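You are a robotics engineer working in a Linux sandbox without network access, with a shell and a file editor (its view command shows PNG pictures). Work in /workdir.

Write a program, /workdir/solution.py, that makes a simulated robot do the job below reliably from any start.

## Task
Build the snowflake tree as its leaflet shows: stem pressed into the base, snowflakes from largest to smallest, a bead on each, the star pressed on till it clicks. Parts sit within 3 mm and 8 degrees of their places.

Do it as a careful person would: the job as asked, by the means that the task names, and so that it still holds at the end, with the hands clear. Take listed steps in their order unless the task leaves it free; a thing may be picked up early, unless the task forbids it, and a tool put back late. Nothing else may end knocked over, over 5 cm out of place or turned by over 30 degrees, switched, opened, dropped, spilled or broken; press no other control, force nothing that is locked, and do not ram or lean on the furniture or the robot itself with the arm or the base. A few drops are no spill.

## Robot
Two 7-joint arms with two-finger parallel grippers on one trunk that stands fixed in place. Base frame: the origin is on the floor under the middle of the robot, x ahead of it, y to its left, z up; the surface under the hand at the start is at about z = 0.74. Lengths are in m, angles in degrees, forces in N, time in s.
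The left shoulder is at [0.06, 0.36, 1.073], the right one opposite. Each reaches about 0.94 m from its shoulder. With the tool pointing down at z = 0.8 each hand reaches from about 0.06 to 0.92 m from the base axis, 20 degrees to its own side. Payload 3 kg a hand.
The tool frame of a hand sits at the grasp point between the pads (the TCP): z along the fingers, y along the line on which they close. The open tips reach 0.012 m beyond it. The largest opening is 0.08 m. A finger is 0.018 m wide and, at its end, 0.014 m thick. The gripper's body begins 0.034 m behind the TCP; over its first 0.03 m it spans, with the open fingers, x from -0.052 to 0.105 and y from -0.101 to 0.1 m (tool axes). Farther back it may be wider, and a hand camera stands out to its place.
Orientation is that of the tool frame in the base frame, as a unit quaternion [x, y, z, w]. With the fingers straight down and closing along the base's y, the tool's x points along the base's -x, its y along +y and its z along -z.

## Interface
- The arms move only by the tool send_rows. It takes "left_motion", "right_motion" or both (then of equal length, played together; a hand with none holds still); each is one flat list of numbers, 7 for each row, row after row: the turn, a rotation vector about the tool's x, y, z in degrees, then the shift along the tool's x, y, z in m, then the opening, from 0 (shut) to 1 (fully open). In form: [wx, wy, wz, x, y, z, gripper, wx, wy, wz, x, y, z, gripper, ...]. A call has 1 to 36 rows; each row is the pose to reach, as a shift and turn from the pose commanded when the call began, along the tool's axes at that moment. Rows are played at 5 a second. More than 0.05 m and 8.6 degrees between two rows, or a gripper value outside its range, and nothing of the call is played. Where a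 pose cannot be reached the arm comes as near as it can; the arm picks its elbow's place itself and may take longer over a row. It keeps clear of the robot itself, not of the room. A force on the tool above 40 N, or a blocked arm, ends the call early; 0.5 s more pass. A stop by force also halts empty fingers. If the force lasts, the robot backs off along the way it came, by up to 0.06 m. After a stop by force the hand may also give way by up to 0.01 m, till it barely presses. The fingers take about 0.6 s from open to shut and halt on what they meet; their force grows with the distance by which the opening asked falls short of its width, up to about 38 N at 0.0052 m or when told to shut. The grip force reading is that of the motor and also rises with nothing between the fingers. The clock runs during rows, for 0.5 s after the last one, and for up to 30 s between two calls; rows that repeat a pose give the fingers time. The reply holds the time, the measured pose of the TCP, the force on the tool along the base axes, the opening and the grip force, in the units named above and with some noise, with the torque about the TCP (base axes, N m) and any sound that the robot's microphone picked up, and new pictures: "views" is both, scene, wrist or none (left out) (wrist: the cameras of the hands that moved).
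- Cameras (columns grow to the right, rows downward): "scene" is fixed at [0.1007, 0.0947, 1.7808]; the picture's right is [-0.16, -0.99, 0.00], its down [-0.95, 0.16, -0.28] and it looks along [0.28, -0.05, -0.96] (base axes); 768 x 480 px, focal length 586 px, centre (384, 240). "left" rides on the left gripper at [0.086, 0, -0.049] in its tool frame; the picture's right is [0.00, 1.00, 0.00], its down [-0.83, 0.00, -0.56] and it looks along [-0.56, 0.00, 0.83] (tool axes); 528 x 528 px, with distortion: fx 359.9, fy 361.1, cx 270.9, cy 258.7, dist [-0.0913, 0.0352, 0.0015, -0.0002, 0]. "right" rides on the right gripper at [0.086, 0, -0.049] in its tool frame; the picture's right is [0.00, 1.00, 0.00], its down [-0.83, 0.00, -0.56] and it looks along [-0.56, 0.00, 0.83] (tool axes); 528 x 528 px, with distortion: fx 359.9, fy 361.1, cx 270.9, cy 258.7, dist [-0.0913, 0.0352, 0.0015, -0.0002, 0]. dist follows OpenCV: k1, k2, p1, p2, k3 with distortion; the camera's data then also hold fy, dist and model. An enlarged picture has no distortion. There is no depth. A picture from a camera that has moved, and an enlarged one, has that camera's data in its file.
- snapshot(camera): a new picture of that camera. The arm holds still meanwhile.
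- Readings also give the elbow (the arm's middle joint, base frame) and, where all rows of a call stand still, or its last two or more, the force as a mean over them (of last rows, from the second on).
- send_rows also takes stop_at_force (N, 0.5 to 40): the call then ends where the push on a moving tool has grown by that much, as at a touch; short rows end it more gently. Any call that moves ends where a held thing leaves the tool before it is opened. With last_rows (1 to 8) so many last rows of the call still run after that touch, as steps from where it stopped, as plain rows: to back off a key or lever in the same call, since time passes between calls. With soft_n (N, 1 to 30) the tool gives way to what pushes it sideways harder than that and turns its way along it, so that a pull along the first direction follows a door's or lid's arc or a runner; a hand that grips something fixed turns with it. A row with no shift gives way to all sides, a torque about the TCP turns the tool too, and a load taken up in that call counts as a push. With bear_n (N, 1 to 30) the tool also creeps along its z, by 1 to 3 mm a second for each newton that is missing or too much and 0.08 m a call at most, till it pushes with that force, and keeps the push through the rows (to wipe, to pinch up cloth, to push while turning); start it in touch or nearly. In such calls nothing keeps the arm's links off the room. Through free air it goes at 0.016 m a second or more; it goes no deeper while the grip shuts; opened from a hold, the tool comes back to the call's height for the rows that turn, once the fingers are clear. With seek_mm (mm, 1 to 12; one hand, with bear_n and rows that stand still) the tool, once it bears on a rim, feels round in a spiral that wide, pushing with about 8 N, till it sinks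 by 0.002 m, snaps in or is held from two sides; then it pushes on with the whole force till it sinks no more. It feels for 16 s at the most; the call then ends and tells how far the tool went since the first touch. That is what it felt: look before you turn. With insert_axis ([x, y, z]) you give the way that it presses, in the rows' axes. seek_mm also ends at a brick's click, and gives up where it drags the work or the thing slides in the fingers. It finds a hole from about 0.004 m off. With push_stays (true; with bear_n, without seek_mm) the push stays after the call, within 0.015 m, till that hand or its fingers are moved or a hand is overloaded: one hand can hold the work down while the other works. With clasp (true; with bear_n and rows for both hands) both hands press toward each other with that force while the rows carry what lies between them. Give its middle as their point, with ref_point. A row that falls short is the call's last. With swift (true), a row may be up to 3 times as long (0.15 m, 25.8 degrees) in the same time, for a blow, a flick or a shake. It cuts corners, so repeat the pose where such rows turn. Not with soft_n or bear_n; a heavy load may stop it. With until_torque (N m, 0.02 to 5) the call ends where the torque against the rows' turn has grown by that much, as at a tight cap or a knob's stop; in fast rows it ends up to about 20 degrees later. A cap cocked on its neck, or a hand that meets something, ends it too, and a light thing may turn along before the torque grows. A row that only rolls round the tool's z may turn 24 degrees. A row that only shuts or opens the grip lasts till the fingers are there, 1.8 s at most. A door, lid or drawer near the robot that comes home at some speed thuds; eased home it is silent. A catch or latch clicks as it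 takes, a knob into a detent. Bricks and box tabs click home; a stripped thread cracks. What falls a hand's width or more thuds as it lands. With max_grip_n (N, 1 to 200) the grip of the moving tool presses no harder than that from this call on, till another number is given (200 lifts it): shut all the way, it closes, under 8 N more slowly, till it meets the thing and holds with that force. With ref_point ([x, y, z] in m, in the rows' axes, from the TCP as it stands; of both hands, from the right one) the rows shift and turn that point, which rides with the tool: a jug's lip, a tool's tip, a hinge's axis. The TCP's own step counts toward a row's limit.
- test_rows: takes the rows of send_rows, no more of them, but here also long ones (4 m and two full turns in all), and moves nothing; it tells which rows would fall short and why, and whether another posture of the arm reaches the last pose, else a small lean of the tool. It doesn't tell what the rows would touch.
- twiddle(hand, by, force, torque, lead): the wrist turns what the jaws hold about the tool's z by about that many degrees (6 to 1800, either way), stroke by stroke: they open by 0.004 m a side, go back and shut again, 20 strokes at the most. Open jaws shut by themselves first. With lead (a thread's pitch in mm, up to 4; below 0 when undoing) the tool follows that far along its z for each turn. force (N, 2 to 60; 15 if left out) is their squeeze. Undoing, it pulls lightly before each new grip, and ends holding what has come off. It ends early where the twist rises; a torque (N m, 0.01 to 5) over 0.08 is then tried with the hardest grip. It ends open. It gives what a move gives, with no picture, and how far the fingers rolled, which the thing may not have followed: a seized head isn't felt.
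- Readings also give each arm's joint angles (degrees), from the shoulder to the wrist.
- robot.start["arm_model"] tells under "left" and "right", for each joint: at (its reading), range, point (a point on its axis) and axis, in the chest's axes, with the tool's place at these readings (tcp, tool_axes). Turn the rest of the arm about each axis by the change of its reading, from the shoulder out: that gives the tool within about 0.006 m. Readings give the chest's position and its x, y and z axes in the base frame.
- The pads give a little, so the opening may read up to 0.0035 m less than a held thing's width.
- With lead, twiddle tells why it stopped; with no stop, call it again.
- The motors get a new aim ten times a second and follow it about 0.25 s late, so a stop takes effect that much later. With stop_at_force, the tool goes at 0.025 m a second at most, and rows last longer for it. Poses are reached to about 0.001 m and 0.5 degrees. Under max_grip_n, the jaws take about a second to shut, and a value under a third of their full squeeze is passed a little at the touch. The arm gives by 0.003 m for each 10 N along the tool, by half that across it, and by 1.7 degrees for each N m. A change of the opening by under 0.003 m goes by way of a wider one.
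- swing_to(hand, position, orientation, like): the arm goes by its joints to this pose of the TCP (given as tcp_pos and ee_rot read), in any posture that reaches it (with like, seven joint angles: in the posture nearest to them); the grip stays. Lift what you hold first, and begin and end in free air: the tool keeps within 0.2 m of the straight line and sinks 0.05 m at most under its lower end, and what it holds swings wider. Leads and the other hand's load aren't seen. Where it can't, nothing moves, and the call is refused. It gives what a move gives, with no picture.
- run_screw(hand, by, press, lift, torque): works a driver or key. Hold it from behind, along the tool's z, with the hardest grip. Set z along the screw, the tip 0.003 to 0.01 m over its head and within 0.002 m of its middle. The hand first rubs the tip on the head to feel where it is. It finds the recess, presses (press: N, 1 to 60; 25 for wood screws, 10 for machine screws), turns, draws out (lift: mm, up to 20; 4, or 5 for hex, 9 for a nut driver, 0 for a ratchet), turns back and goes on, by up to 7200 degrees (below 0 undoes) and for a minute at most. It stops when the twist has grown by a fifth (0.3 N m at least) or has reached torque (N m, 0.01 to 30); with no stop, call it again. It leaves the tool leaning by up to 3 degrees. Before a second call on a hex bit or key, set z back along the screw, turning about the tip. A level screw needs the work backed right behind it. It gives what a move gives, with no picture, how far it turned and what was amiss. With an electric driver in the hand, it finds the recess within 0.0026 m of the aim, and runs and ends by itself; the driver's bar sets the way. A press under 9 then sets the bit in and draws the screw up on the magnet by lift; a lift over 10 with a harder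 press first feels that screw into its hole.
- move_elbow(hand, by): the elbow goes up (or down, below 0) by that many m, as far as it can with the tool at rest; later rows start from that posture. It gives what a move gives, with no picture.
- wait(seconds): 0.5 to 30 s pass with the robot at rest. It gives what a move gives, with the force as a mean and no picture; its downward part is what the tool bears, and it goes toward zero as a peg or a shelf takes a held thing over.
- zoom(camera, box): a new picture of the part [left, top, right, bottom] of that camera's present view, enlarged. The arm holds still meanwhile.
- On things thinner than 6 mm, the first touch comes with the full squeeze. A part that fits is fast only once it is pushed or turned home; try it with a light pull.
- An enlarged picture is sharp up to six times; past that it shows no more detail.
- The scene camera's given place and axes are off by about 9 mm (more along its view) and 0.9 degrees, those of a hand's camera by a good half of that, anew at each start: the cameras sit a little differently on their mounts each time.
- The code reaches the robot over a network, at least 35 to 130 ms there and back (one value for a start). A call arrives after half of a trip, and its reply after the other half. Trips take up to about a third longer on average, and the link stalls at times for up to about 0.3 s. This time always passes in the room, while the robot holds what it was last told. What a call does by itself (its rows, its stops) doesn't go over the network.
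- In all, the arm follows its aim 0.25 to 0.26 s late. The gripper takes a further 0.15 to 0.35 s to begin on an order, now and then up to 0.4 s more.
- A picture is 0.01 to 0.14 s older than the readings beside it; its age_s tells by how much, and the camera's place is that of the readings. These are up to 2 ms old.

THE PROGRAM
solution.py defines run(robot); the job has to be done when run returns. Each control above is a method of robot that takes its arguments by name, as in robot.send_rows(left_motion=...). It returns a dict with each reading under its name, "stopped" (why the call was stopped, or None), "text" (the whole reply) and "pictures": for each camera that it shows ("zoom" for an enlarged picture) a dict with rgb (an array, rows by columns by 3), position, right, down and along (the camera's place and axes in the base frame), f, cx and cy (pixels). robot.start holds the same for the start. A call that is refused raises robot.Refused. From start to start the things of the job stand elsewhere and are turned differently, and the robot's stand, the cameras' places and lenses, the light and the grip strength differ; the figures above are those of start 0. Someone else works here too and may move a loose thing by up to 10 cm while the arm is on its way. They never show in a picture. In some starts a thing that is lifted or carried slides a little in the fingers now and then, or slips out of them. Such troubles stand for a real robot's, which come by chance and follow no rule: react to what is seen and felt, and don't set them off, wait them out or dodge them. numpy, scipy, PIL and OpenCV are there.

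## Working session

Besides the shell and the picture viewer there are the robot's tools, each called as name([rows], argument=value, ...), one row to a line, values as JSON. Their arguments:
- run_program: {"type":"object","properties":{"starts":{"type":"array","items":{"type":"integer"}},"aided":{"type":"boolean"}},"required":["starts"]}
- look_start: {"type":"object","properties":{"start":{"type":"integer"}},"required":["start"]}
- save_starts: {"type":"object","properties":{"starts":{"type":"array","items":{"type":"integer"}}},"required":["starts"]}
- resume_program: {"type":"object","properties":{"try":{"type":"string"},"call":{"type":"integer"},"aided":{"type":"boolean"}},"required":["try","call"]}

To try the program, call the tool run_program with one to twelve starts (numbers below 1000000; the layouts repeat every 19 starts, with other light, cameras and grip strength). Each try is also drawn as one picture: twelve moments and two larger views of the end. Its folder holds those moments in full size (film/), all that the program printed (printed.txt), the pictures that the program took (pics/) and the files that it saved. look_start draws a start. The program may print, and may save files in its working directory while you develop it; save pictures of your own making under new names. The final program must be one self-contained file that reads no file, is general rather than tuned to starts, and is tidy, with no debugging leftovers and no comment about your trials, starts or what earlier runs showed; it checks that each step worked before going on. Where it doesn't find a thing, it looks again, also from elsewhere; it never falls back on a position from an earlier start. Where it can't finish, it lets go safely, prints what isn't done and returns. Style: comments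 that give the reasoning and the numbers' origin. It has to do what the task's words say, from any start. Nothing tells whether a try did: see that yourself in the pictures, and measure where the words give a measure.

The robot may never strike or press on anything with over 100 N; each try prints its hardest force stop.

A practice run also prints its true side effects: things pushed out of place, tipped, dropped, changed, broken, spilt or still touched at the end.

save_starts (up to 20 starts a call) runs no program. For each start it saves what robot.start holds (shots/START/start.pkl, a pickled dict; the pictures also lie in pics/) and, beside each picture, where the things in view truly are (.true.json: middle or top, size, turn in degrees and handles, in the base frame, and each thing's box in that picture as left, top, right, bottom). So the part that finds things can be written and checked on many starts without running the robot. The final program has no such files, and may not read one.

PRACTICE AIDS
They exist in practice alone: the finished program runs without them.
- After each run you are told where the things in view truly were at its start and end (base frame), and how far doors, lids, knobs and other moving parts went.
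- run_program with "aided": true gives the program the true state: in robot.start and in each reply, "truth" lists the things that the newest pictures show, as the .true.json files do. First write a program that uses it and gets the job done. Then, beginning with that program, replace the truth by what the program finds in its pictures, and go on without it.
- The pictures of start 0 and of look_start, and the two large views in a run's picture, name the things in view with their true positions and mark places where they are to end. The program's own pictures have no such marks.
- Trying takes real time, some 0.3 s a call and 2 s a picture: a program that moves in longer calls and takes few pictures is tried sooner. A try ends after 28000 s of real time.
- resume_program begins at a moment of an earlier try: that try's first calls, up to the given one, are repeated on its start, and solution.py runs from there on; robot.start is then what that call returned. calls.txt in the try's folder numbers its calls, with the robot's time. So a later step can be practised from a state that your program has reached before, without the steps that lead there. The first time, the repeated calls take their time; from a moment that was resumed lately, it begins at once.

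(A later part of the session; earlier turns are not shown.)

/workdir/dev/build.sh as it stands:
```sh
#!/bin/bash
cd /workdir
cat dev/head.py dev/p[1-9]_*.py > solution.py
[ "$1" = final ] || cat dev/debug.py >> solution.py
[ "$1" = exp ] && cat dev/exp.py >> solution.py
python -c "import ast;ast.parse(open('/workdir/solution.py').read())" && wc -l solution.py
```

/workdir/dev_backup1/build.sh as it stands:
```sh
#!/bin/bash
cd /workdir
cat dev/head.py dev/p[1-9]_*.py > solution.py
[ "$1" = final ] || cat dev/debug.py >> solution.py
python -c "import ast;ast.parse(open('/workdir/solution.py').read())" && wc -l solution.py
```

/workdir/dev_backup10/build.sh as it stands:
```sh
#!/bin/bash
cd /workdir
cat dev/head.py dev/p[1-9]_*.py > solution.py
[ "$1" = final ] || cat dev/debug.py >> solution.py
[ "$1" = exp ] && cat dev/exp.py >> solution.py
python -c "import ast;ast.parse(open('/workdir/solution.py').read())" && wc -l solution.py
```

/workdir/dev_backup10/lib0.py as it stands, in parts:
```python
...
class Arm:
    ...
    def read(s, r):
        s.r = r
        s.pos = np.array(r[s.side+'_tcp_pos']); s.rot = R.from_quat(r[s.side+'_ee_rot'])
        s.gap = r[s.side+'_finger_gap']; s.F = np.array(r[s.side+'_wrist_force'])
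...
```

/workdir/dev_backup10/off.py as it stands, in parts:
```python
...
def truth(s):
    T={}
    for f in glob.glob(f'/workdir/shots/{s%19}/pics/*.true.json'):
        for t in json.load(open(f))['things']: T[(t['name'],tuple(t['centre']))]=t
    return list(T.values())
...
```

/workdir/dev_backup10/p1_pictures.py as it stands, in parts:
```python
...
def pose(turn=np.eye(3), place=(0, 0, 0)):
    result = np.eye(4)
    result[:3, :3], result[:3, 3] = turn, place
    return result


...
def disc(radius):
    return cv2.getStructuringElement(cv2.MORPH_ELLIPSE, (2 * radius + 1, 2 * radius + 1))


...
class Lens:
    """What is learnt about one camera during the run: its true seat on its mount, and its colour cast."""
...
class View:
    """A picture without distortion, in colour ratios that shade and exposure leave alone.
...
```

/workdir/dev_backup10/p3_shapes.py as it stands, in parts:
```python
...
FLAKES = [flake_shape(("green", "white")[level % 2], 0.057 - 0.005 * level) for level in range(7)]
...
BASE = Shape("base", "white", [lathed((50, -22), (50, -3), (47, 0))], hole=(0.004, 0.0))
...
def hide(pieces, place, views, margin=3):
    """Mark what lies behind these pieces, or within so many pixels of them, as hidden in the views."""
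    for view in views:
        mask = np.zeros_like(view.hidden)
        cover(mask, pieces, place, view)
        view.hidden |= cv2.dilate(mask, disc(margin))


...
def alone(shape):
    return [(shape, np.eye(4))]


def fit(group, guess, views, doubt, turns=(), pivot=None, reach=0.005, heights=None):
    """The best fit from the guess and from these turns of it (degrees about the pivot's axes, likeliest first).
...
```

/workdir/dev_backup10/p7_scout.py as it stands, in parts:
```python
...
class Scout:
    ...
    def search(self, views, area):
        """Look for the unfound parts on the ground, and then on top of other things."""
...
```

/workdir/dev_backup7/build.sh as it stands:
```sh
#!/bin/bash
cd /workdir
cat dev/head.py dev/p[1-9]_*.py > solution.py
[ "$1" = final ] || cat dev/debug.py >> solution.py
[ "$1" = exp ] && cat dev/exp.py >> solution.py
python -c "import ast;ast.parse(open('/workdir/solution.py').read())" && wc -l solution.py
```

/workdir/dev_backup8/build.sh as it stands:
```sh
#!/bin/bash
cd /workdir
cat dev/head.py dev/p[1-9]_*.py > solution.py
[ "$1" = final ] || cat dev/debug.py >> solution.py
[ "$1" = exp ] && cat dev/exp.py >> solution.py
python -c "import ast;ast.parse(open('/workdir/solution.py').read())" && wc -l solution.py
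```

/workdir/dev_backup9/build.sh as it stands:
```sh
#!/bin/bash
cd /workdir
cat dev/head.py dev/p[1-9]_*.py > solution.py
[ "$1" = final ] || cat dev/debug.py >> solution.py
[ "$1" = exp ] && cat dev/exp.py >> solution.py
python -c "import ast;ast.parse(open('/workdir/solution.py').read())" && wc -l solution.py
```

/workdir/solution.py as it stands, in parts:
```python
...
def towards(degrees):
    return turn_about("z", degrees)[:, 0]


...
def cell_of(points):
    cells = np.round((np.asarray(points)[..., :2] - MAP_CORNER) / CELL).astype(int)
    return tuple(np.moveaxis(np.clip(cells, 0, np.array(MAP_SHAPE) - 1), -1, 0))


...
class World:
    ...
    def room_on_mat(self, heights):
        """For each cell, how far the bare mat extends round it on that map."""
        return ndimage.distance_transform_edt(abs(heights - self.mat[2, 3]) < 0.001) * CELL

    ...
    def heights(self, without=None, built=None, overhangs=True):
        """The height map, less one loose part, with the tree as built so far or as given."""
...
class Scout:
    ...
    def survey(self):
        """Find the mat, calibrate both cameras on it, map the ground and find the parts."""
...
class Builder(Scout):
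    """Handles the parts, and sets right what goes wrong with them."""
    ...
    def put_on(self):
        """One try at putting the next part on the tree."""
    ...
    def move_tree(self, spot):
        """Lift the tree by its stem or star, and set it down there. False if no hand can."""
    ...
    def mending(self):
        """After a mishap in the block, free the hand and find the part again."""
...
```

```bash
cd /workdir; time python dev/t68.py $(ls runs | grep -E '^04[01]_') 2>&1 | grep -v '^\[\]'; cat dev/off2.py
```

```text
mat [0.5995 0.0205 0.7512] -0.03 q 0.92 []
    040_start384 survey [-0.6  0.4] final [0.5 0.8] q 0.83
mat [0.4993 0.0197 0.7513] 0.07 q 0.91 []
    040_start385 survey [-0.8 -0.1] final [-0.4  0.6] q 0.96
mat [ 0.5504 -0.0805  0.7514] -0.02 q 0.93 []
    040_start388 survey [ 0.2 -0.7] final [ 0.7 -0.2] q 0.90
mat [0.5494 0.0187 0.7513] -0.07 q 0.92 []
    040_start390 survey [-0.3 -1.5] final [-0.3 -1.8] q 0.79
mat [ 0.5497 -0.1305  0.7515] -0.07 q 0.89 []
    040_start393 survey [ 0.  -0.8] final [-0.3 -0.4] q 0.78
mat [0.4497 0.0192 0.7512] -0.04 q 0.91 []
    040_start395 survey [-0.1 -1.4] final [ 0.2 -1.2] q 0.91
mat [0.4498 0.0197 0.7517] -0.04 q 0.87 []
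    041_start380 survey [-0.1 -0.8] final [1.6 1.3] q 0.85
mat [ 0.5999 -0.0287  0.751 ] 0.06 q 0.88 []
    041_start382 survey [0.  1.1] final [1.9 1.8] q 0.86
mat [0.5495 0.0699 0.7512] 0.01 q 0.89 []
    041_start392 survey [-0.8 -0.4] final [0.8 0.5] q 0.85
mat [ 0.6493 -0.0795  0.751 ] -0.03 q 0.90 []
    041_start396 survey [-0.1  0.3] final [-1.   0.7] q 0.86
mat [0.5504 0.02   0.7515] -0.05 q 0.89 []
    041_start397 survey [ 0.5 -0.3] final [0.9 0.5] q 0.88
mat [0.4492 0.0696 0.7512] 0.02 q 0.91 []
    041_start398 survey [-0.8 -0.6] final [ 1.1 -6.1] q 0.85
       at 557 [-0.8 -0.6] q 0.00
       at 631 [ 0.1 -0.3] q 0.97
# replay a run's survey offline
exec(open('/workdir/dev/off.py').read())
for f in ('p5_arm','p6_plan','p7_scout','p8_job'): exec(open(f'/workdir/dev/{f}.py').read())
import pickle, re as _re
class Rob: Refused=KeyError
def hs(h): return '%s h%.0f t%.0f' % (h[:3,3].round(3), heading_of(h), angle_between(h[:3,2], -UP))
def hmap(H): return cv2.applyColorMap((np.sqrt(np.clip((H-.735)/.3,0,1))*255).astype(np.uint8),cv2.COLORMAP_TURBO)[::-1,::-1][:550]
def replay(run, n=14):
    s=int(run.split('start')[1]); rob=Rob(); rob.start=pickle.load(open(f'shots/{s%19}/start.pkl','rb')); B=Builder(rob)
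    fs=[f for f in sorted(glob.glob(f'runs/{run}/pics/*.png')) if not _re.search('/000_|scene|zoom',f)][:n]
    views=[]; own={'left':[],'right':[]}
    for f in fs:
        side='left' if 'left' in f else 'right'; arm=B.arms[side=='right']; v=View(pic(f),arm.lens)
        hand=v.given@np.linalg.inv(arm.mount); arm.readings[side+'_tcp_pos']=hand[:3,3]; arm.readings[side+'_ee_rot']=Rotation.from_matrix(hand[:3,:3]).as_quat()
        arm.hide_in(v)
        if not own[side]: v.learn_cast()
        own[side].append(v); views.append(v)
    res=[calibrate(own[a.side][1:],a.lens) for a in B.arms]
    for a in B.arms: a.lens.doubt=.0008
    h,t,_=np.mean(res,axis=0); m=find_mat(views,h)
    m=pose(turn_about('z',wrapped(t,90)),[*(m[:2,3]+[.012,-.012]),h])
    for reach in (.02,.005): m,q=fit(alone(MAT),m,views,[0.01,0.01,0.1,20,20,0.01],reach=reach)
    B.world.mat=m; print('mat',m[:3,3],'%.2f q %.2f'%(bearing(m[:3,0]),q),end=' ')
    return B,views,truth(s)
real	4m43.418s
user	4m45.477s
sys	0m8.698s
```

```bash
cd /workdir; cat > dev/exp_marks.py <<'EOF'


def _build(self):
    self.survey()
    while len(self.world.built) < 2:
        with self.mending():
            self.put_on()
    print('tree was', self.world.tree[:2, 3])
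    room = self.world.room_on_mat(self.world.heights(built=[]))
    start = self.world.tree[:3, 3].copy()
    way = max([towards(w) * 0.03 for w in range(0, 360, 30)], key=lambda way: room[cell_of((start + way)[None])].min())
    self.move_tree(start + way)
    print('tree is', self.world.tree[:2, 3])
Builder.build = _build
EOF
dev/build.sh; cat dev/exp_marks.py >> solution.py
```

```text
2312 solution.py
```

run_program(starts=[0], aided=true)

```text
start 0: the program ran to its end; ended at 257 s after 139 calls; force stops 0; side effects: none; picture: runs/042_start0/film.png
truly, at the start (base frame, m): huge green snowflake middle [0.535, 0.3, 0.766], turned -90.0 degrees; red wooden bead middle [0.337, 0.014, 0.759], turned -91.0 degrees; large white snowflake middle [0.54, -0.255, 0.766], turned -67.0 degrees; red wooden bead middle [0.293, -0.088, 0.759], turned 1.0 degrees; large green snowflake middle [0.39, 0.29, 0.766], turned -44.0 degrees; red wooden bead middle [0.409, -0.073, 0.759], turned 118.0 degrees; medium white snowflake middle [0.4, -0.25, 0.766], turned -21.0 degrees; red wooden bead middle [0.371, -0.124, 0.759], turned -174.0 degrees; medium green snowflake middle [0.55, 0.165, 0.766], turned 2.0 degrees; red wooden bead middle [0.358, 0.113, 0.759], turned -2.0 degrees; small white snowflake middle [0.555, -0.125, 0.766], turned 25.0 degrees; red wooden bead middle [0.295, 0.019, 0.759], turned 50.0 degrees; small green snowflake middle [0.44, 0.17, 0.766], turned 48.0 degrees; red wooden bead middle [0.299, 0.097, 0.759], turned 59.0 degrees; tree stem middle [0.45, -0.13, 0.845], turned -90.0 degrees; gold star topper middle [0.335, -0.175, 0.783], turned -90.0 degrees
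truly, at the end (base frame, m): huge green snowflake middle [0.535, 0.3, 0.766], turned -90.0 degrees; red wooden bead middle [0.337, 0.014, 0.759], turned -91.0 degrees; large white snowflake middle [0.54, -0.255, 0.766], turned -67.0 degrees; red wooden bead middle [0.293, -0.088, 0.759], turned 1.0 degrees; large green snowflake middle [0.39, 0.29, 0.766], turned -44.0 degrees; red wooden bead middle [0.409, -0.073, 0.759], turned 118.0 degrees; medium white snowflake middle [0.4, -0.25, 0.766], turned -21.0 degrees; red wooden bead middle [0.371, -0.124, 0.759], turned -174.0 degrees; medium green snowflake middle [0.55, 0.165, 0.766], turned 2.0 degrees; red wooden bead middle [0.358, 0.113, 0.759], turned -2.0 degrees; small white snowflake middle [0.555, -0.125, 0.766], turned 25.0 degrees; red wooden bead middle [0.295, 0.019, 0.759], turned 50.0 degrees; small green snowflake middle [0.44, 0.17, 0.766], turned 48.0 degrees; red wooden bead middle [0.299, 0.097, 0.759], turned 59.0 degrees; tree stem middle [0.464, 0.035, 0.852], turned -86.0 degrees; gold star topper middle [0.335, -0.175, 0.783], turned -90.0 degrees
tree was [0.49   0.0206]
tree is [0.4645 0.0359]
The tree is built.
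```

View /workdir/runs/042_start0/film.png

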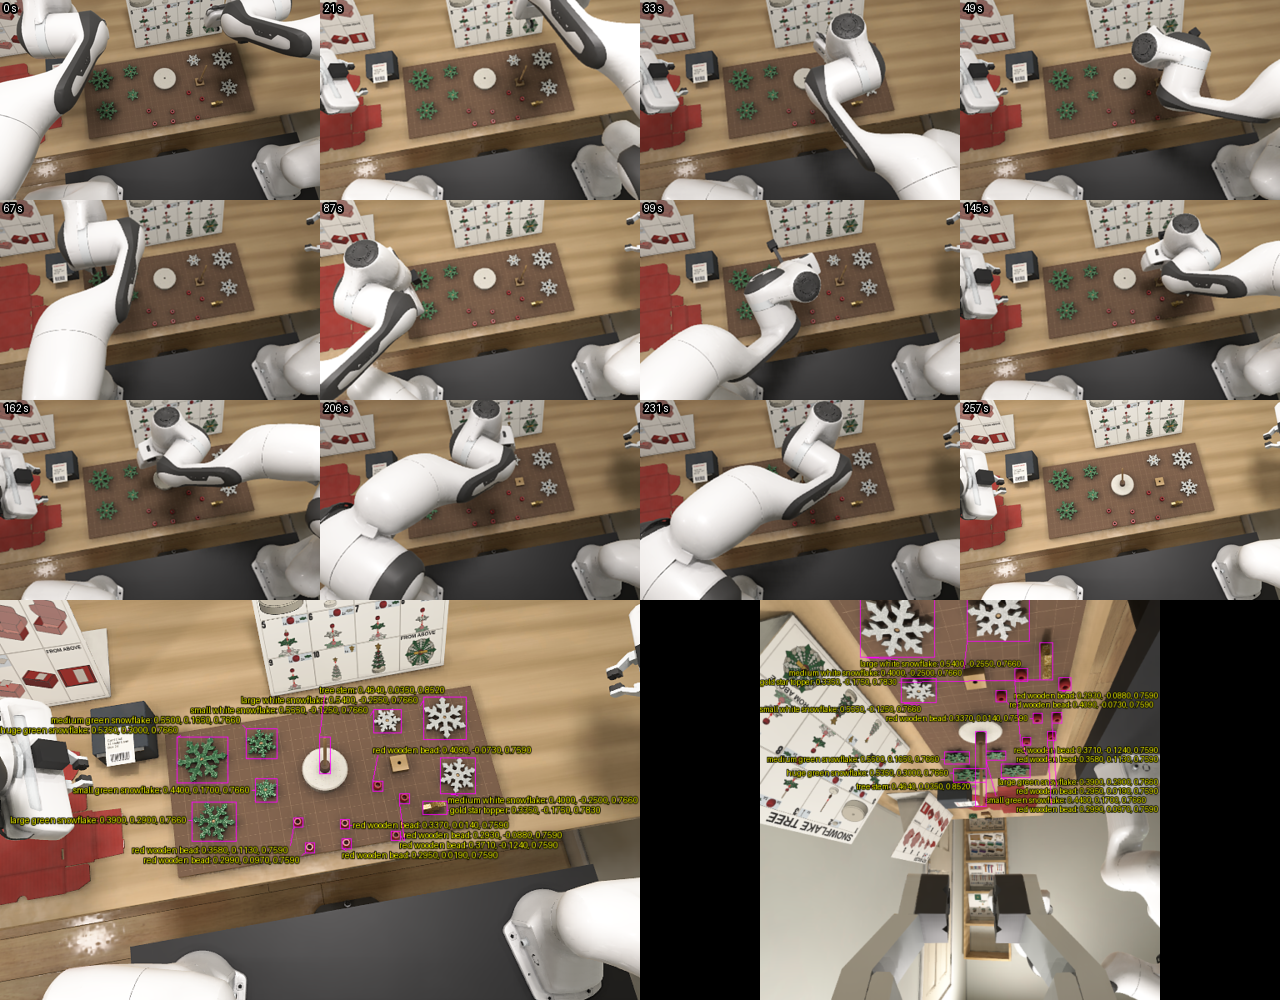

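```bash
cd /workdir; cp final_v2.py solution.py; tail -30 runs/042_start0/log.txt | cut -c1-200
```

```text
[92 159s]   tree True [0.49   0.0206] sway [0. 0.]
[96 163s]   fit007 inspect_load stem q 0.95 d [-0.3 -0.5 -0.2] 1.4 deg tilt 0.1 ERR [ 0.1  0.6 -1.8] yaw 0.0 truetilt 0
[96 163s]   bring [0.489 0.02  0.926] head 9 tilt 0 fall 0.000 cpu 0.4
[97 166s]     send_rows right {'stop_at_force': 4} [0.4894, 0.0198, 0.934] [0.1, 1.0, -1.0] 0.0062 stopped in row 13 (right hand): the force on the tool changed by as much as was asked; the commanded 
[99 173s]     send_rows right {'stop_at_force': 16} [0.4901, 0.021, 0.9251] [0.4, -0.4, 7.8] 0.0062 None heard: snap
[100 174s]     send_rows right {'stop_at_force': 16} [0.4897, 0.0196, 0.9248] [-0.5, 0.3, -0.4] 0.0062 stopped in row 6 (right hand): the force on the tool changed by as much as was asked; the command
[105 180s]   fit008 check_seat stem q 0.97 d [0.5 0.3 2.6] 1.0 deg tilt 0.8 ERR [1.6 0.8 1.4] yaw -0.0 truetilt 0
[105 180s]   check_seat True True cpu 0.0
[105 180s]   fit009 inspect_tree stem q 0.92 d [-0.1 -0.2  0.6] 0.4 deg tilt 0.4 ERR [ 0.4  0.4 -0.6] yaw 0.0 truetilt 0
[105 180s]   tree True [0.49   0.0206] sway [ 1.1 -0.2]
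[105 180s] move_tree ['flake 1']
[107 197s]   travel right [ 0.408 -0.415  1.107] head -101 tilt 39 J [  -5  -34  -20  148   28   74 -110] model roll -73 bend 80
[108 197s]   choose tree left [0.491 0.02  0.925] head 0 tilt 0 cost 11.0 fall 0.000 cpu 9.7
[110 200s]     move_elbow
[113 207s]   travel left [0.491 0.02  0.97 ] head 0 tilt 0 J [  23    8   15  125   -3   48 -140] model roll 97 bend 48
[114 207s]   fit010 inspect stem q 0.83 d [0.8 0.1 0. ] 0.4 deg tilt 0.0 ERR [ 0.7  0.8 -1.2] yaw 0.0 truetilt 0
[117 213s]   fit011 is_still_there stem q 0.74 d [ 1.  -0.2 -0. ] 0.1 deg tilt 0.1 ERR [ 1.7  0.7 -1.2] yaw -0.0 truetilt 0
[123 226s] find_tree_again ['flake 1']
[123 226s] look_round ['flake 1']
[126 235s]   travel left [ 0.413 -0.026  1.035] head -130 tilt 10 J [ 26  -2  19 127  13  55  88] model roll -134 bend 55
[130 240s]   travel left [0.389 0.062 1.035] head 160 tilt 10 J [ 26 -11  14 134   6  66  17] model roll -64 bend 66
[133 244s]   travel left [0.463 0.09  1.041] head 90 tilt 15 J [ 26  -4  11 126 -12  67 -47] model roll 1 bend 68
[136 248s]   travel left [0.426 0.015 1.043] head 30 tilt 34 J [ 33  -7  19 134 -40  54 -74] model roll 29 bend 56
[137 248s]   fit012 find_tree_again stem q 0.72 d [0.8 0.4 0.2] 0.6 deg tilt 0.0 ERR [ 0.5  0.9 -1. ] yaw -0.0 truetilt 0
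[137 248s]   fit013 find_tree_again stem q 0.72 d [ 2.5 -0.1  0.2] 0.2 deg tilt 0.0 ERR [ 0.5  0.9 -1. ] yaw 0.0 truetilt 0
[137 248s]   fit014 find_tree_again stem q 0.72 d [ 0.5 -0.1  0.2] 0.6 deg tilt 0.0 ERR [ 0.5  0.9 -1. ] yaw -0.0 truetilt 0
[137 248s]   fit015 find_tree_again stem q 0.11 d [0.6 0.6 0. ] 0.1 deg tilt 0.0 ERR [26.6 -8.4 -1.2] yaw 0.0 truetilt 0
[137 248s]   fit016 find_tree_again stem q 0.00 d [0. 0. 0.] 0.0 deg tilt 0.0 ERR [ -10.  -129.    -1.2] yaw 0.0 truetilt 0
[139 257s]   travel left [0.404 0.414 1.104] head 99 tilt 37 J [  14  -40  -36  149   15   70 -101] model roll 74 bend 80
[139 257s] end cpu 42
```

```bash
cd /workdir; for r in runs/0[23]*; do n=$(grep -c FINISHED $r/log.txt 2>/dev/null); p=$(ls $r/d*.pkl 2>/dev/null | wc -l); [ "${n:-0}" -gt 0 ] && [ $p -gt 50 ] && echo $r $n $p; done; cat dev/off.py | head -60; ls dev/t*.py | tr '\n' ' '
```

```text
runs/022_start13 7 227
runs/023_start55 1 153
runs/023_start56 1 145
runs/023_start61 1 144
runs/023_start66 1 162
runs/023_start68 1 170
runs/023_start74 1 154
runs/024_start36 2 207
runs/024_start8 6 213
runs/025_start23 8 234
runs/025_start36 6 194
runs/025_start45 8 215
runs/025_start54 6 229
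runs/025_start70 6 202
runs/030_start12 2 156
runs/039_start11 6 201
runs/039_start14 6 192
runs/039_start18 7 231
runs/039_start2 5 220
runs/039_start7 6 229
import json, glob, time, sys, os
for f in ('head','p1_pictures','p2_calib','p3_shapes','p4_world'):
    if os.path.exists(f'/workdir/dev/{f}.py'): exec(open(f'/workdir/dev/{f}.py').read())
np.set_printoptions(precision=4, suppress=True, linewidth=170)
def pic(path):
    p = json.load(open(path[:-4]+'.json')); p['rgb'] = cv2.imread(path)[..., ::-1]; return p
def truth(s):
    T={}
    for f in glob.glob(f'/workdir/shots/{s%19}/pics/*.true.json'):
        for t in json.load(open(f))['things']: T[(t['name'],tuple(t['centre']))]=t
    return list(T.values())
def picture_of(view, items, size=400, crop=True):
    im = view.rgb[..., ::-1].copy(); pts=[]
    for shape, place in items:
        for P,_,_ in contours(shape,place,view):
            if len(P): pts.append(view.project(apply(place,P[::1+len(P)//70])))
    pts=np.vstack(pts); lo,hi=np.clip(pts.min(0),0,528),np.clip(pts.max(0),0,528)
    c=(lo+hi)/2; h=max((hi-lo).max()*.62,20) if crop else 264
    if not crop: c=view.size/2
    k=size/(2*h); M=np.array([[k,0,size/2-k*c[0]],[0,k,size/2-k*c[1]]])
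    im[view.hidden>0]=im[view.hidden>0]*.6+np.array([100,0,0])
    im=cv2.warpAffine(im,M,(size,size),flags=cv2.INTER_CUBIC)
    for p in pts@M[:,:2].T+M[:,2]:
        if abs(p).max()<5000: cv2.circle(im,(int(p[0]*16),int(p[1]*16)),12,(255,255,0),-1,cv2.LINE_AA,4)
    return im
def montage(ims, cols, out='/tmp/a.png'):
    ims=list(ims)
    while len(ims)%cols: ims.append(ims[0]*0)
    cv2.imwrite(out,np.vstack([np.hstack(ims[i:i+cols]) for i in range(0,len(ims),cols)]))
_init=View.__init__
def _keep(self,picture,lens):
    _init(self,picture,lens); rgb=np.ascontiguousarray(picture['rgb'])
    if 'dist' in picture: rgb=cv2.undistort(rgb,np.array([[self.focal[0],0,self.centre[0]],[0,self.focal[1],self.centre[1]],[0,0,1]]),np.asarray(picture['dist'],float))
    self.rgb=rgb
View.__init__=_keep
def survey(run):
    V={}
    for side in ('left','right'):
        fs = sorted(glob.glob(f'runs/{run}/pics/*_{side}.png'))[1:7]
        lens = Lens(); vs = [View(pic(f), lens) for f in fs]; vs[0].learn_cast(); calibrate(vs[1:],lens); V[side]=vs
    return V
dev/t1.py dev/t10.py dev/t11.py dev/t12.py dev/t13.py dev/t14.py dev/t15.py dev/t16.py dev/t17.py dev/t18.py dev/t19.py dev/t2.py dev/t20.py dev/t21.py dev/t22.py dev/t23.py dev/t24.py dev/t25.py dev/t26.py dev/t27.py dev/t28.py dev/t29.py dev/t3.py dev/t30.py dev/t31.py dev/t32.py dev/t33.py dev/t34.py dev/t35.py dev/t36.py dev/t37.py dev/t38.py dev/t39.py dev/t4.py dev/t40.py dev/t41.py dev/t42.py dev/t43.py dev/t44.py dev/t45.py dev/t46.py dev/t47.py dev/t48.py dev/t49.py dev/t5.py dev/t50.py dev/t51.py dev/t52.py dev/t53.py dev/t54.py dev/t55.py dev/t56.py dev/t57.py dev/t58.py dev/t59.py dev/t6.py dev/t60.py dev/t61.py dev/t62.py dev/t63.py dev/t64.py dev/t65.py dev/t66.py dev/t67.py dev/t68.py dev/t7.py dev/t8.py dev/t9.py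 
```

```bash
cd /workdir; grep -B9 FINISHED runs/039_start11/log.txt | head -40 | cut -c1-170; cat > dev/t69.py <<'EOF'
# base in the final views of aided runs, against the truth
exec(open('/workdir/dev/off.py').read())
import pickle, re
def load(f):
    d=pickle.load(open(f,'rb')); vs=[]
    for e in d['views']:
        lens=Lens(); lens.cast=e['cast']; rgb=cv2.imdecode(e['jpg'],1); F=e['frame']
        v=View(dict(rgb=rgb,right=F[:3,0],down=F[:3,1],along=F[:3,2],position=F[:3,3],f=e['focal'][0],fy=e['focal'][1],cx=e['centre'][0]+.5,cy=e['centre'][1]+.5),lens)
        v.hidden=np.unpackbits(e['hidden']).reshape(v.hidden.shape).copy(); vs.append(v)
    return d,vs
def cases():
    for run in sorted(glob.glob('runs/0[23]*_start*')):
        if not os.path.exists(run+'/log.txt'): continue
        L=open(run+'/log.txt').read().split('\n'); 
        for i,l in enumerate(L):
            if 'FINISHED' in l and 'inspect_finished flake' in L[i-1]:
                f=run+'/d%s.pkl'%re.search(r'fit(\d+)',L[i-1])[1]
                if os.path.exists(f): yield run,f,l
if __name__=='__main__':
  for run,f,l in cases():
    d,vs=load(f); T=d['truth']
    if not T: continue
    s=int(run.split('start')[1]); nominal=[t for t in truth(s) if 'stem' in t['name']][0]['centre'][:2]+np.array([.04,.15])
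    stem=np.array([t for t in T if 'stem' in t['name']][0]['centre']); star=np.array([t for t in T if 'star' in t['name']][0]['centre'])
    base=stem-(star-stem)*(stem[2]-.767)/(star[2]-stem[2])
    guess=pose(place=[*nominal,d['guess'][2,3]-.026])
    hide(FLAKES[0].pieces,d['place'],vs,1)
    out=[]
    for m in (0,3):
        for v in vs: v.hidden=cv2.dilate(v.hidden,disc(m))
        p,q=fit(alone(BASE),guess,vs,[.01,.01,.01,5,5,.3],reach=.008); out.append('%s q%.2f'%(((p[:2,3]-base[:2])*1e3).round(1),q))
    print(run[5:],len(vs),'true',((base[:2]-nominal)*1e3).round(1),'lean',((star-base)[:2]*1e3).round(1),l.split('sway')[1],'z %.4f'%guess[2,3],'err',*out,flush=True)
EOF
python dev/t69.py
```

```text
[654 1096s]   travel right [0.544 0.015 1.03 ] head 155 tilt 11 J [ 53  11 -14 112 -10  52  70] model roll 117 bend 53
[656 1096s]   fit156 inspect_finished star q 0.65 d [-0.1 -0.   0.2] 0.8 deg tilt 0.8 ERR [ 0.7 -0.6 -1.6] yaw -0.2 truetilt 0
[656 1096s]   fit157 inspect_finished flake q 0.55 d [-0.6  0.1 -0.7] 0.5 deg tilt 0.5 ERR [ 0.1  0.5 -0.5] yaw 0.5 truetilt 0
[656 1096s]   fit158 inspect_finished flake q 0.66 d [-0.1 -0.1 -0.5] 0.7 deg tilt 0.2 ERR [ 0.6  0.4 -0.4] yaw 0.6 truetilt 0
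[656 1096s]   fit159 inspect_finished flake q 0.48 d [ 0.6  0.2 -0.5] 1.7 deg tilt 0.7 ERR [ 0.3  0.6 -0.4] yaw -0.4 truetilt 0
[656 1096s]   fit160 inspect_finished flake q 0.64 d [ 0.4  0.1 -0.3] 0.7 deg tilt 0.4 ERR [ 0.1  0.6 -0.1] yaw -0.0 truetilt 0
[656 1096s]   fit161 inspect_finished flake q 0.47 d [ 0.3 -0.1 -0.4] 0.9 deg tilt 0.7 ERR [-0.   0.4 -1.2] yaw 0.2 truetilt 0
[656 1096s]   fit162 inspect_finished flake q 0.65 d [ 0.3  0.2 -0.3] 0.8 deg tilt 0.5 ERR [ 1.  -0.4 -1.1] yaw 0.6 truetilt 0
[656 1096s]   fit163 inspect_finished flake q 0.67 d [-0.2 -0.6  0.1] 1.2 deg tilt 0.4 ERR [-0.4 -0.1 -0.7] yaw -0.4 truetilt 0
[656 1096s]   FINISHED turns [ 1.5 -0.5 -0.9 -0.1 -1.5  1.5 -0.6  1.7] sway [-0.1 -0. ]
--
[674 1134s]   travel right [0.544 0.015 1.03 ] head 155 tilt 11 J [ 62  12 -24 112  -7  52  68] model roll 117 bend 53
[676 1134s]   fit164 inspect_finished star q 0.64 d [ 0.3 -0.2  0.2] 0.9 deg tilt 0.9 ERR [-0.   0.3 -1.7] yaw 0.1 truetilt 0
[676 1134s]   fit165 inspect_finished flake q 0.49 d [-0.   0.1 -0.5] 23.7 deg tilt 0.4 ERR [-0.2  0.4 -0.4] yaw -0.8 truetilt 0
[676 1134s]   fit166 inspect_finished flake q 0.62 d [ 0.1  0.1 -0.7] 25.2 deg tilt 0.6 ERR [-0.1  0.4 -0.5] yaw 0.8 truetilt 0
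[676 1134s]   fit167 inspect_finished flake q 0.54 d [ 0.7  0.2 -0.7] 25.4 deg tilt 0.3 ERR [ 0.5  0.6 -0.6] yaw -1.1 truetilt 0
[676 1134s]   fit168 inspect_finished flake q 0.63 d [ 0.5  0.1 -0.3] 24.3 deg tilt 0.8 ERR [ 0.3 -0.5 -0.2] yaw -0.7 truetilt 0
[676 1134s]   fit169 inspect_finished flake q 0.50 d [ 0.6 -0.3 -0.3] 24.3 deg tilt 0.4 ERR [ 0.4  0.1 -1.2] yaw -0.5 truetilt 0
[676 1134s]   fit170 inspect_finished flake q 0.67 d [ 0.1  0.1 -0.1] 24.8 deg tilt 0.8 ERR [-0.1 -0.4 -1. ] yaw 0.4 truetilt 0
[676 1134s]   fit171 inspect_finished flake q 0.68 d [0.2 0.1 0.1] 25.3 deg tilt 0.2 ERR [ 0.  -0.5 -0.8] yaw -0.1 truetilt 0
[676 1134s]   FINISHED turns [26.9 24.3 23.4 24.2 23.9 26.7 23.1  2. ] sway [ 0.1 -0.2]
--
[699 1184s]   travel right [0.544 0.015 1.03 ] head 155 tilt 11 J [ 16  12  26 112 -19  55  76] model roll 117 bend 53
[701 1184s]   fit172 inspect_finished star q 0.71 d [-0.1 -0.1  0.5] 0.4 deg tilt 0.4 ERR [-0.2  0.2 -1.4] yaw 0.0 truetilt 0
[701 1184s]   fit173 inspect_finished flake q 0.48 d [-0.6 -0.1 -0.4] 16.4 deg tilt 0.2 ERR [ 0.2  0.2 -0.2] yaw -1.4 truetilt 0
[701 1184s]   fit174 inspect_finished flake q 0.68 d [-0.6 -0.3 -0.4] 16.2 deg tilt 0.3 ERR [ 0.2 -0.  -0.3] yaw 0.0 truetilt 0
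[701 1184s]   fit175 inspect_finished flake q 0.56 d [ 0.4  0.2 -0.7] 0.5 deg tilt 0.3 ERR [ 0.2  0.5 -0.5] yaw -0.6 truetilt 0
[701 1184s]   fit176 inspect_finished flake q 0.67 d [ 0.3  0.  -0.2] 0.8 deg tilt 0.6 ERR [ 0.1  0.4 -0. ] yaw -0.4 truetilt 0
[701 1184s]   fit177 inspect_finished flake q 0.51 d [ 0.3 -0.5 -0.3] 0.4 deg tilt 0.3 ERR [ 0.1 -0.1 -1.1] yaw -0.3 truetilt 0
[701 1184s]   fit178 inspect_finished flake q 0.71 d [-0.1  0.   0.1] 0.8 deg tilt 0.8 ERR [-0.3 -0.6 -0.8] yaw 0.4 truetilt 0
[701 1184s]   fit179 inspect_finished flake q 0.81 d [-0.1 -0.   0.3] 0.3 deg tilt 0.2 ERR [-0.3  0.4 -0.6] yaw 0.1 truetilt 0
[701 1184s]   FINISHED turns [ 27.   24.3  23.6  24.5  24.3 -17.1 -20.5   2. ] sway [ 0.  -0.2]
--
[707 1195s]   travel right [0.544 0.015 1.03 ] head 155 tilt 11 J [ 17  12  25 112 -19  54  76] model roll 117 bend 53
[709 1195s]   fit180 inspect_finished star q 0.69 d [ 0.3 -0.2  0.1] 0.4 deg tilt 0.3 ERR [ 0.1 -0.  -1.7] yaw -0.1 truetilt 0
[709 1195s]   fit181 inspect_finished flake q 0.45 d [-1.  -0.1 -0.6] 0.8 deg tilt 0.4 ERR [-0.   0.  -0.4] yaw -0.6 truetilt 0
[709 1195s]   fit182 inspect_finished flake q 0.63 d [-0.7 -0.3 -0.5] 0.5 deg tilt 0.4 ERR [ 0.3 -0.1 -0.3] yaw 0.1 truetilt 0
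[709 1195s]   fit183 inspect_finished flake q 0.56 d [ 0.2  0.4 -0.7] 0.2 deg tilt 0.3 ERR [ 0.2  0.6 -0.5] yaw -0.7 truetilt 0
[709 1195s]   fit184 inspect_finished flake q 0.66 d [ 0.3  0.1 -0.3] 0.7 deg tilt 0.6 ERR [ 0.2  0.3 -0.1] yaw -0.4 truetilt 0
[709 1195s]   fit185 inspect_finished flake q 0.50 d [ 0.2 -0.6 -0.4] 0.4 deg tilt 0.3 ERR [ 0.1 -0.3 -1.2] yaw -0.3 truetilt 0
022_start13 3 true [1.8 0.5] lean [-1.8  3.5]  [0.9 2.6] z 0.7730 err [-1.3 -0.5] q0.82 [-1.3 -0.4] q0.83
022_start13 3 true [ 1.8 -1.3] lean [-1.8  5.3]  [0.7 2.4] z 0.7730 err [-1.6  1.2] q0.88 [-1.6  1.1] q0.90
022_start13 3 true [ 1.8 -1.3] lean [-1.8  5.3]  [0.8 2.5] z 0.7730 err [-1.4  1. ] q0.82 [-1.3  0.9] q0.84
022_start13 3 true [-0.  -0.8] lean [0.  1.8]  [ 0.4 -0.3] z 0.7730 err [0.6 0.5] q0.82 [0.6 0.7] q0.77
022_start13 3 true [-0.  -0.8] lean [0.  1.8]  [ 0.5 -0.3] z 0.7730 err [0.4 0.6] q0.84 [0.4 0.7] q0.87
022_start13 3 true [-0.  -0.8] lean [0.  1.8]  [ 0.5 -0.4] z 0.7730 err [0.5 0.9] q0.81 [0.5 1. ] q0.84
022_start13 3 true [-0.  -0.8] lean [0.  1.8]  [ 0.5 -0.4] z 0.7730 err [0.5 0.5] q0.81 [0.5 0.6] q0.84
023_start55 3 true [0.8 0.8] lean [-1.8 -1.8]  [-0.5 -0.1] z 0.7730 err [-1.6 -1.1] q0.78 [-1.6 -1.2] q0.79
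023_start56 3 true [0.  0.8] lean [ 0.  -1.8]  [-0.8 -0.8] z 0.7733 err [-1.   0.9] q0.89 [-0.9  0.9] q0.94
023_start61 3 true [0.  0.8] lean [ 0.  -1.8]  [-0.  -0.7] z 0.7732 err [0.6 0.6] q0.90 [0.6 0.6] q0.92
023_start66 3 true [1. 0.] lean [0. 0.]  [ 0.1 -0.3] z 0.7733 err [-1.  1.] q0.86 [-1.   1.1] q0.86
023_start68 3 true [0.8 0.8] lean [-1.8 -1.8]  [-0.2  0.3] z 0.7734 err [-1.1 -0.2] q0.87 [-1.2 -0.1] q0.86
023_start74 3 true [0.8 0. ] lean [-1.8  0. ]  [0.1 0.6] z 0.7735 err [-0.2 -0.2] q0.83 [-0.2 -0.2] q0.88
024_start36 3 true [-0.8  0. ] lean [1.8 0. ]  [0.3 0.2] z 0.7732 err [0.9 0.5] q0.89 [0.9 0.6] q0.95
024_start36 3 true [-0.8  0. ] lean [1.8 0. ]  [-0.  0.] z 0.7732 err [0.9 0.6] q0.87 [0.9 0.6] q0.94
024_start8 3 true [-0.  -1.5] lean [0.  3.5]  [-1.1  1.3] z 0.7732 err [-0.3  0.3] q0.84 [-0.4  0.3] q0.85
024_start8 3 true [-0.  -0.8] lean [0.  1.8]  [-0.8  1. ] z 0.7732 err [ 0.2 -1. ] q0.79 [ 0.2 -1.2] q0.79
024_start8 3 true [-0.  -0.8] lean [0.  1.8]  [-0.9  0.8] z 0.7732 err [ 0.  -0.6] q0.79 [-0.1 -0.7] q0.81
024_start8 3 true [-0.  -0.8] lean [0.  1.8]  [-0.9  0.8] z 0.7732 err [-0.  -0.9] q0.76 [-0. -1.] q0.78
024_start8 3 true [-0.  -0.8] lean [0.  1.8]  [-0.8  0.6] z 0.7732 err [-0.  -0.8] q0.77 [-0.1 -1.1] q0.76
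024_start8 3 true [-0.  -0.8] lean [0.  1.8]  [-0.9  0.7] z 0.7732 err [ 0.1 -1. ] q0.79 [ 0.1 -1. ] q0.81
025_start23 3 true [1. 0.] lean [0. 0.]  [ 0.5 -0.5] z 0.7731 err [-0.1  1.8] q0.88 [-0.1  1.8] q0.88
025_start23 3 true [1.  1.8] lean [ 0.  -1.8]  [ 0.5 -0.2] z 0.7731 err [-0.2 -0.1] q0.88 [-0.1 -0.1] q0.92
025_start23 3 true [1.  1.8] lean [ 0.  -1.8]  [ 0.5 -0.1] z 0.7731 err [-0.1  0.1] q0.89 [-0.1  0.2] q0.89
025_start23 3 true [1.  1.8] lean [ 0.  -1.8]  [ 0.5 -0.1] z 0.7731 err [-0.3 -0.3] q0.85 [-0.3 -0.2] q0.89
025_start23 3 true [1.  1.8] lean [ 0.  -1.8]  [0.6 0.3] z 0.7731 err [-0.2  0.1] q0.89 [-0.2 -0. ] q0.91
025_start23 3 true [1.  1.8] lean [ 0.  -1.8]  [0.5 0.1] z 0.7731 err [-0.1  0.3] q0.88 [-0.1  0.1] q0.92
025_start23 3 true [1.  1.8] lean [ 0.  -1.8]  [0.5 0.1] z 0.7731 err [-0.1  0.2] q0.88 [-0.1  0.1] q0.91
025_start23 3 true [1. 0.] lean [0. 0.]  [ 0.4 -0.5] z 0.7731 err [-0.1  1.8] q0.88 [-0.1  1.7] q0.91
025_start36 3 true [-0.  0.] lean [0. 0.]  [0.1 0.2] z 0.7734 err [-0.5  0.4] q0.89 [-0.5  0.4] q0.95
025_start36 3 true [-0.  0.] lean [0. 0.]  [-0.3  0.3] z 0.7734 err [-0.7  0.5] q0.94 [-0.7  0.6] q0.93
025_start36 3 true [-0.  0.] lean [0. 0.]  [-0.3 -0.2] z 0.7734 err [-0.6  0.4] q0.93 [-0.6  0.5] q0.93
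025_start36 3 true [-0.  0.] lean [0. 0.]  [-0.3  0.1] z 0.7734 err [-0.7  0.5] q0.96 [-0.7  0.6] q0.95
025_start36 3 true [-0.  0.] lean [0. 0.]  [-0.3  0. ] z 0.7734 err [-0.6  0.4] q0.90 [-0.6  0.4] q0.93
025_start36 3 true [-0.  0.] lean [0. 0.]  [-0.4 -0.2] z 0.7734 err [-0.8  0.3] q0.91 [-0.8  0.3] q0.95
025_start45 3 true [-0.   0.8] lean [ 0.  -1.8]  [ 0.6 -1.3] z 0.7733 err [ 1.1 -0.2] q0.90 [ 1.1 -0.1] q0.91
025_start45 3 true [-0.  -0.2] lean [ 0.  -1.8]  [ 0.6 -2.4] z 0.7733 err [1.  0.6] q0.88 [1.  0.6] q0.89
025_start45 3 true [-0.  -0.2] lean [ 0.  -1.8]  [ 0.8 -2.3] z 0.7733 err [0.9 0.9] q0.90 [0.9 1. ] q0.90
025_start45 3 true [-0.  -0.2] lean [ 0.  -1.8]  [ 0.9 -2.3] z 0.7733 err [0.9 1. ] q0.90 [0.9 1. ] q0.90
025_start45 3 true [-0.8  1. ] lean [1.8 0. ]  [1.3 0.3] z 0.7733 err [ 1.6 -0.3] q0.90 [ 1.6 -0.2] q0.93
025_start45 3 true [-0.8 -0.8] lean [1.8 1.8]  [1.1 0.1] z 0.7733 err [1.5 1.2] q0.89 [1.5 1.3] q0.91
025_start45 3 true [-0.8  0. ] lean [1.8 0. ]  [ 1.6 -0.6] z 0.7733 err [1.9 0.7] q0.90 [1.9 0.7] q0.92
025_start45 3 true [-0.  0.] lean [0. 0.]  [ 0.8 -0.3] z 0.7733 err [1.1 0.6] q0.88 [1.1 0.7] q0.91
025_start54 3 true [-1.  2.] lean [0. 0.]  [-0.7  1.1] z 0.7735 err [ 1.4 -0.3] q0.85 [ 1.4 -0.2] q0.85
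025_start54 3 true [-1.  2.] lean [0. 0.]  [-0.8  1.1] z 0.7735 err [ 1.5 -0.5] q0.89 [ 1.6 -0.6] q0.93
025_start54 3 true [-1.  2.] lean [0. 0.]  [-0.7  1. ] z 0.7735 err [ 1.3 -0.5] q0.85 [ 1.4 -0.5] q0.89
025_start54 3 true [-1.  2.] lean [0. 0.]  [-0.7  0.9] z 0.7735 err [ 1.4 -0.6] q0.86 [ 1.4 -0.7] q0.87
025_start54 3 true [-1.  2.] lean [0. 0.]  [-0.6  1. ] z 0.7735 err [ 1.2 -0.4] q0.86 [ 1.2 -0.3] q0.86
025_start54 3 true [-1.  2.] lean [0. 0.]  [-0.5  1.1] z 0.7735 err [ 1.3 -0.4] q0.88 [ 1.3 -0.4] q0.87
025_start70 3 true [-0.  0.] lean [0. 0.]  [ 0.2 -1.1] z 0.7735 err [1.6 1.8] q0.91 [1.6 2. ] q0.91
025_start70 3 true [-0.  0.] lean [0. 0.]  [ 0.3 -0.9] z 0.7735 err [2.  1.9] q0.89 [2.  2.1] q0.90
025_start70 3 true [-0.  0.] lean [0. 0.]  [ 0.4 -0.9] z 0.7735 err [1.9 1.9] q0.86 [2.  1.9] q0.85
025_start70 3 true [-0.  0.] lean [0. 0.]  [ 0.3 -0.8] z 0.7735 err [1.9 1.9] q0.87 [1.9 2. ] q0.86
025_start70 3 true [-0.  0.] lean [0. 0.]  [ 0.5 -0.9] z 0.7735 err [1.9 1.7] q0.89 [1.9 1.9] q0.91
025_start70 3 true [-0.  0.] lean [0. 0.]  [ 0.5 -0.8] z 0.7735 err [1.8 1.7] q0.82 [1.8 2. ] q0.86
030_start12 3 true [-0.8  0. ] lean [1.8 0. ]  [1.5 0.9] z 0.7731 err [2.5 1.5] q0.81 [2.5 1.8] q0.91
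030_start12 3 true [-0.   0.8] lean [ 0.  -1.8]  [ 0.8 -0.3] z 0.7731 err [1.7 0.8] q0.86 [1.7 0.9] q0.90
039_start11 3 true [ 0.8 -0.8] lean [-1.8  1.8]  [-0.1 -0. ] z 0.7732 err [0.1 0.2] q0.81 [0.1 0.3] q0.80
039_start11 3 true [0. 0.] lean [0. 0.]  [ 0.1 -0.2] z 0.7732 err [ 0.8 -0.7] q0.83 [ 0.8 -0.6] q0.85
039_start11 3 true [0. 0.] lean [0. 0.]  [ 0.  -0.2] z 0.7732 err [ 0.6 -0.8] q0.85 [ 0.6 -0.8] q0.85
039_start11 3 true [0. 0.] lean [0. 0.]  [ 0.2 -0.4] z 0.7732 err [ 0.6 -0.8] q0.87 [ 0.6 -0.8] q0.86
039_start11 3 true [0. 0.] lean [0. 0.]  [ 0.2 -0.3] z 0.7732 err [ 0.9 -0.6] q0.79 [ 1.  -0.6] q0.79
039_start11 3 true [0. 0.] lean [0. 0.]  [ 0.3 -0.3] z 0.7732 err [ 0.8 -0.7] q0.76 [ 0.9 -0.7] q0.76
039_start14 3 true [0.8 0.8] lean [-1.8 -1.8]  [-0.7 -0.9] z 0.7736 err [-1.1  0.2] q0.94 [-1.1  0.3] q1.00
039_start14 3 true [0.8 0.8] lean [-1.8 -1.8]  [-0.7 -0.9] z 0.7736 err [-1.   0.1] q0.93 [-1.   0.3] q0.99
039_start14 3 true [0.8 0.8] lean [-1.8 -1.8]  [-0.5 -0.9] z 0.7737 err [-0.9  0.1] q0.92 [-0.9  0.4] q0.99
039_start14 3 true [0.8 0.8] lean [-1.8 -1.8]  [-0.5 -1. ] z 0.7737 err [-0.9  0.3] q0.93 [-0.9  0.4] q0.98
039_start14 3 true [0.8 0.8] lean [-1.8 -1.8]  [-0.5 -1. ] z 0.7736 err [-1.   0.2] q0.93 [-1.1  0.4] q0.98
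039_start14 3 true [0.8 0.8] lean [-1.8 -1.8]  [-0.5 -0.7] z 0.7737 err [-1.   0.1] q0.94 [-1.   0.2] q0.99
039_start18 3 true [ 1. -1.] lean [0. 0.]  [ 0.3 -0.6] z 0.7735 err [-0.3  1. ] q0.86 [-0.3  0.9] q0.91
039_start18 3 true [ 1. -1.] lean [0. 0.]  [ 0.4 -0.5] z 0.7735 err [-0.2  0.8] q0.87 [-0.1  0.8] q0.92
039_start18 3 true [ 1. -1.] lean [0. 0.]  [ 0.5 -0.5] z 0.7735 err [-0.2  0.9] q0.87 [-0.2  0.7] q0.90
039_start18 3 true [ 1. -1.] lean [0. 0.]  [ 0.4 -0.7] z 0.7735 err [-0.2  1.1] q0.87 [-0.1  1.1] q0.93
039_start18 3 true [ 1. -1.] lean [0. 0.]  [ 0.4 -0.8] z 0.7735 err [-0.3  0.9] q0.88 [-0.2  0.8] q0.92
039_start18 3 true [ 1. -1.] lean [0. 0.]  [ 0.4 -0.6] z 0.7735 err [-0.2  0.9] q0.87 [-0.1  0.7] q0.93
039_start18 3 true [ 1.  -0.2] lean [ 0.  -1.8]  [ 0.4 -0.9] z 0.7735 err [-0.1  0.3] q0.87 [-0.1  0.1] q0.93
039_start2 3 true [ 0. -1.] lean [0. 0.]  [ 0.3 -0.3] z 0.7732 err [1.3 0.7] q0.87 [1.3 0.9] q0.89
039_start2 3 true [ 0. -1.] lean [0. 0.]  [ 0.6 -0.3] z 0.7732 err [1.4 0.9] q0.90 [1.4 1. ] q0.91
039_start2 3 true [0.  0.8] lean [ 0.  -1.8]  [ 0.6 -0.3] z 0.7732 err [ 1.4 -1. ] q0.91 [ 1.4 -0.9] q0.90
039_start2 3 true [0.  0.8] lean [ 0.  -1.8]  [ 0.4 -0.1] z 0.7732 err [ 1.4 -1.1] q0.88 [ 1.4 -1. ] q0.90
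039_start2 3 true [0.  0.8] lean [ 0.  -1.8]  [ 0.4 -0.1] z 0.7732 err [ 1.5 -0.8] q0.85 [ 1.4 -0.6] q0.86
039_start7 3 true [ 1.  -0.2] lean [ 0.  -1.8]  [ 0.7 -1. ] z 0.7736 err [0.6 0. ] q0.91 [0.6 0.2] q0.95
039_start7 3 true [ 1.  -0.2] lean [ 0.  -1.8]  [ 0.6 -0.8] z 0.7736 err [0.5 0. ] q0.91 [0.4 0.1] q0.94
039_start7 3 true [ 1. -1.] lean [0. 0.]  [ 0.7 -0.7] z 0.7736 err [0.5 0.7] q0.90 [0.5 0.8] q0.93
039_start7 3 true [ 1. -1.] lean [0. 0.]  [ 0.6 -0.7] z 0.7736 err [0.5 0.8] q0.91 [0.4 0.9] q0.94
039_start7 3 true [ 1. -1.] lean [0. 0.]  [ 0.8 -0.9] z 0.7736 err [0.4 0.8] q0.91 [0.3 0.9] q0.93
039_start7 3 true [ 1. -1.] lean [0. 0.]  [ 0.6 -0.6] z 0.7736 err [0.4 0.8] q0.90 [0.3 0.9] q0.93
```

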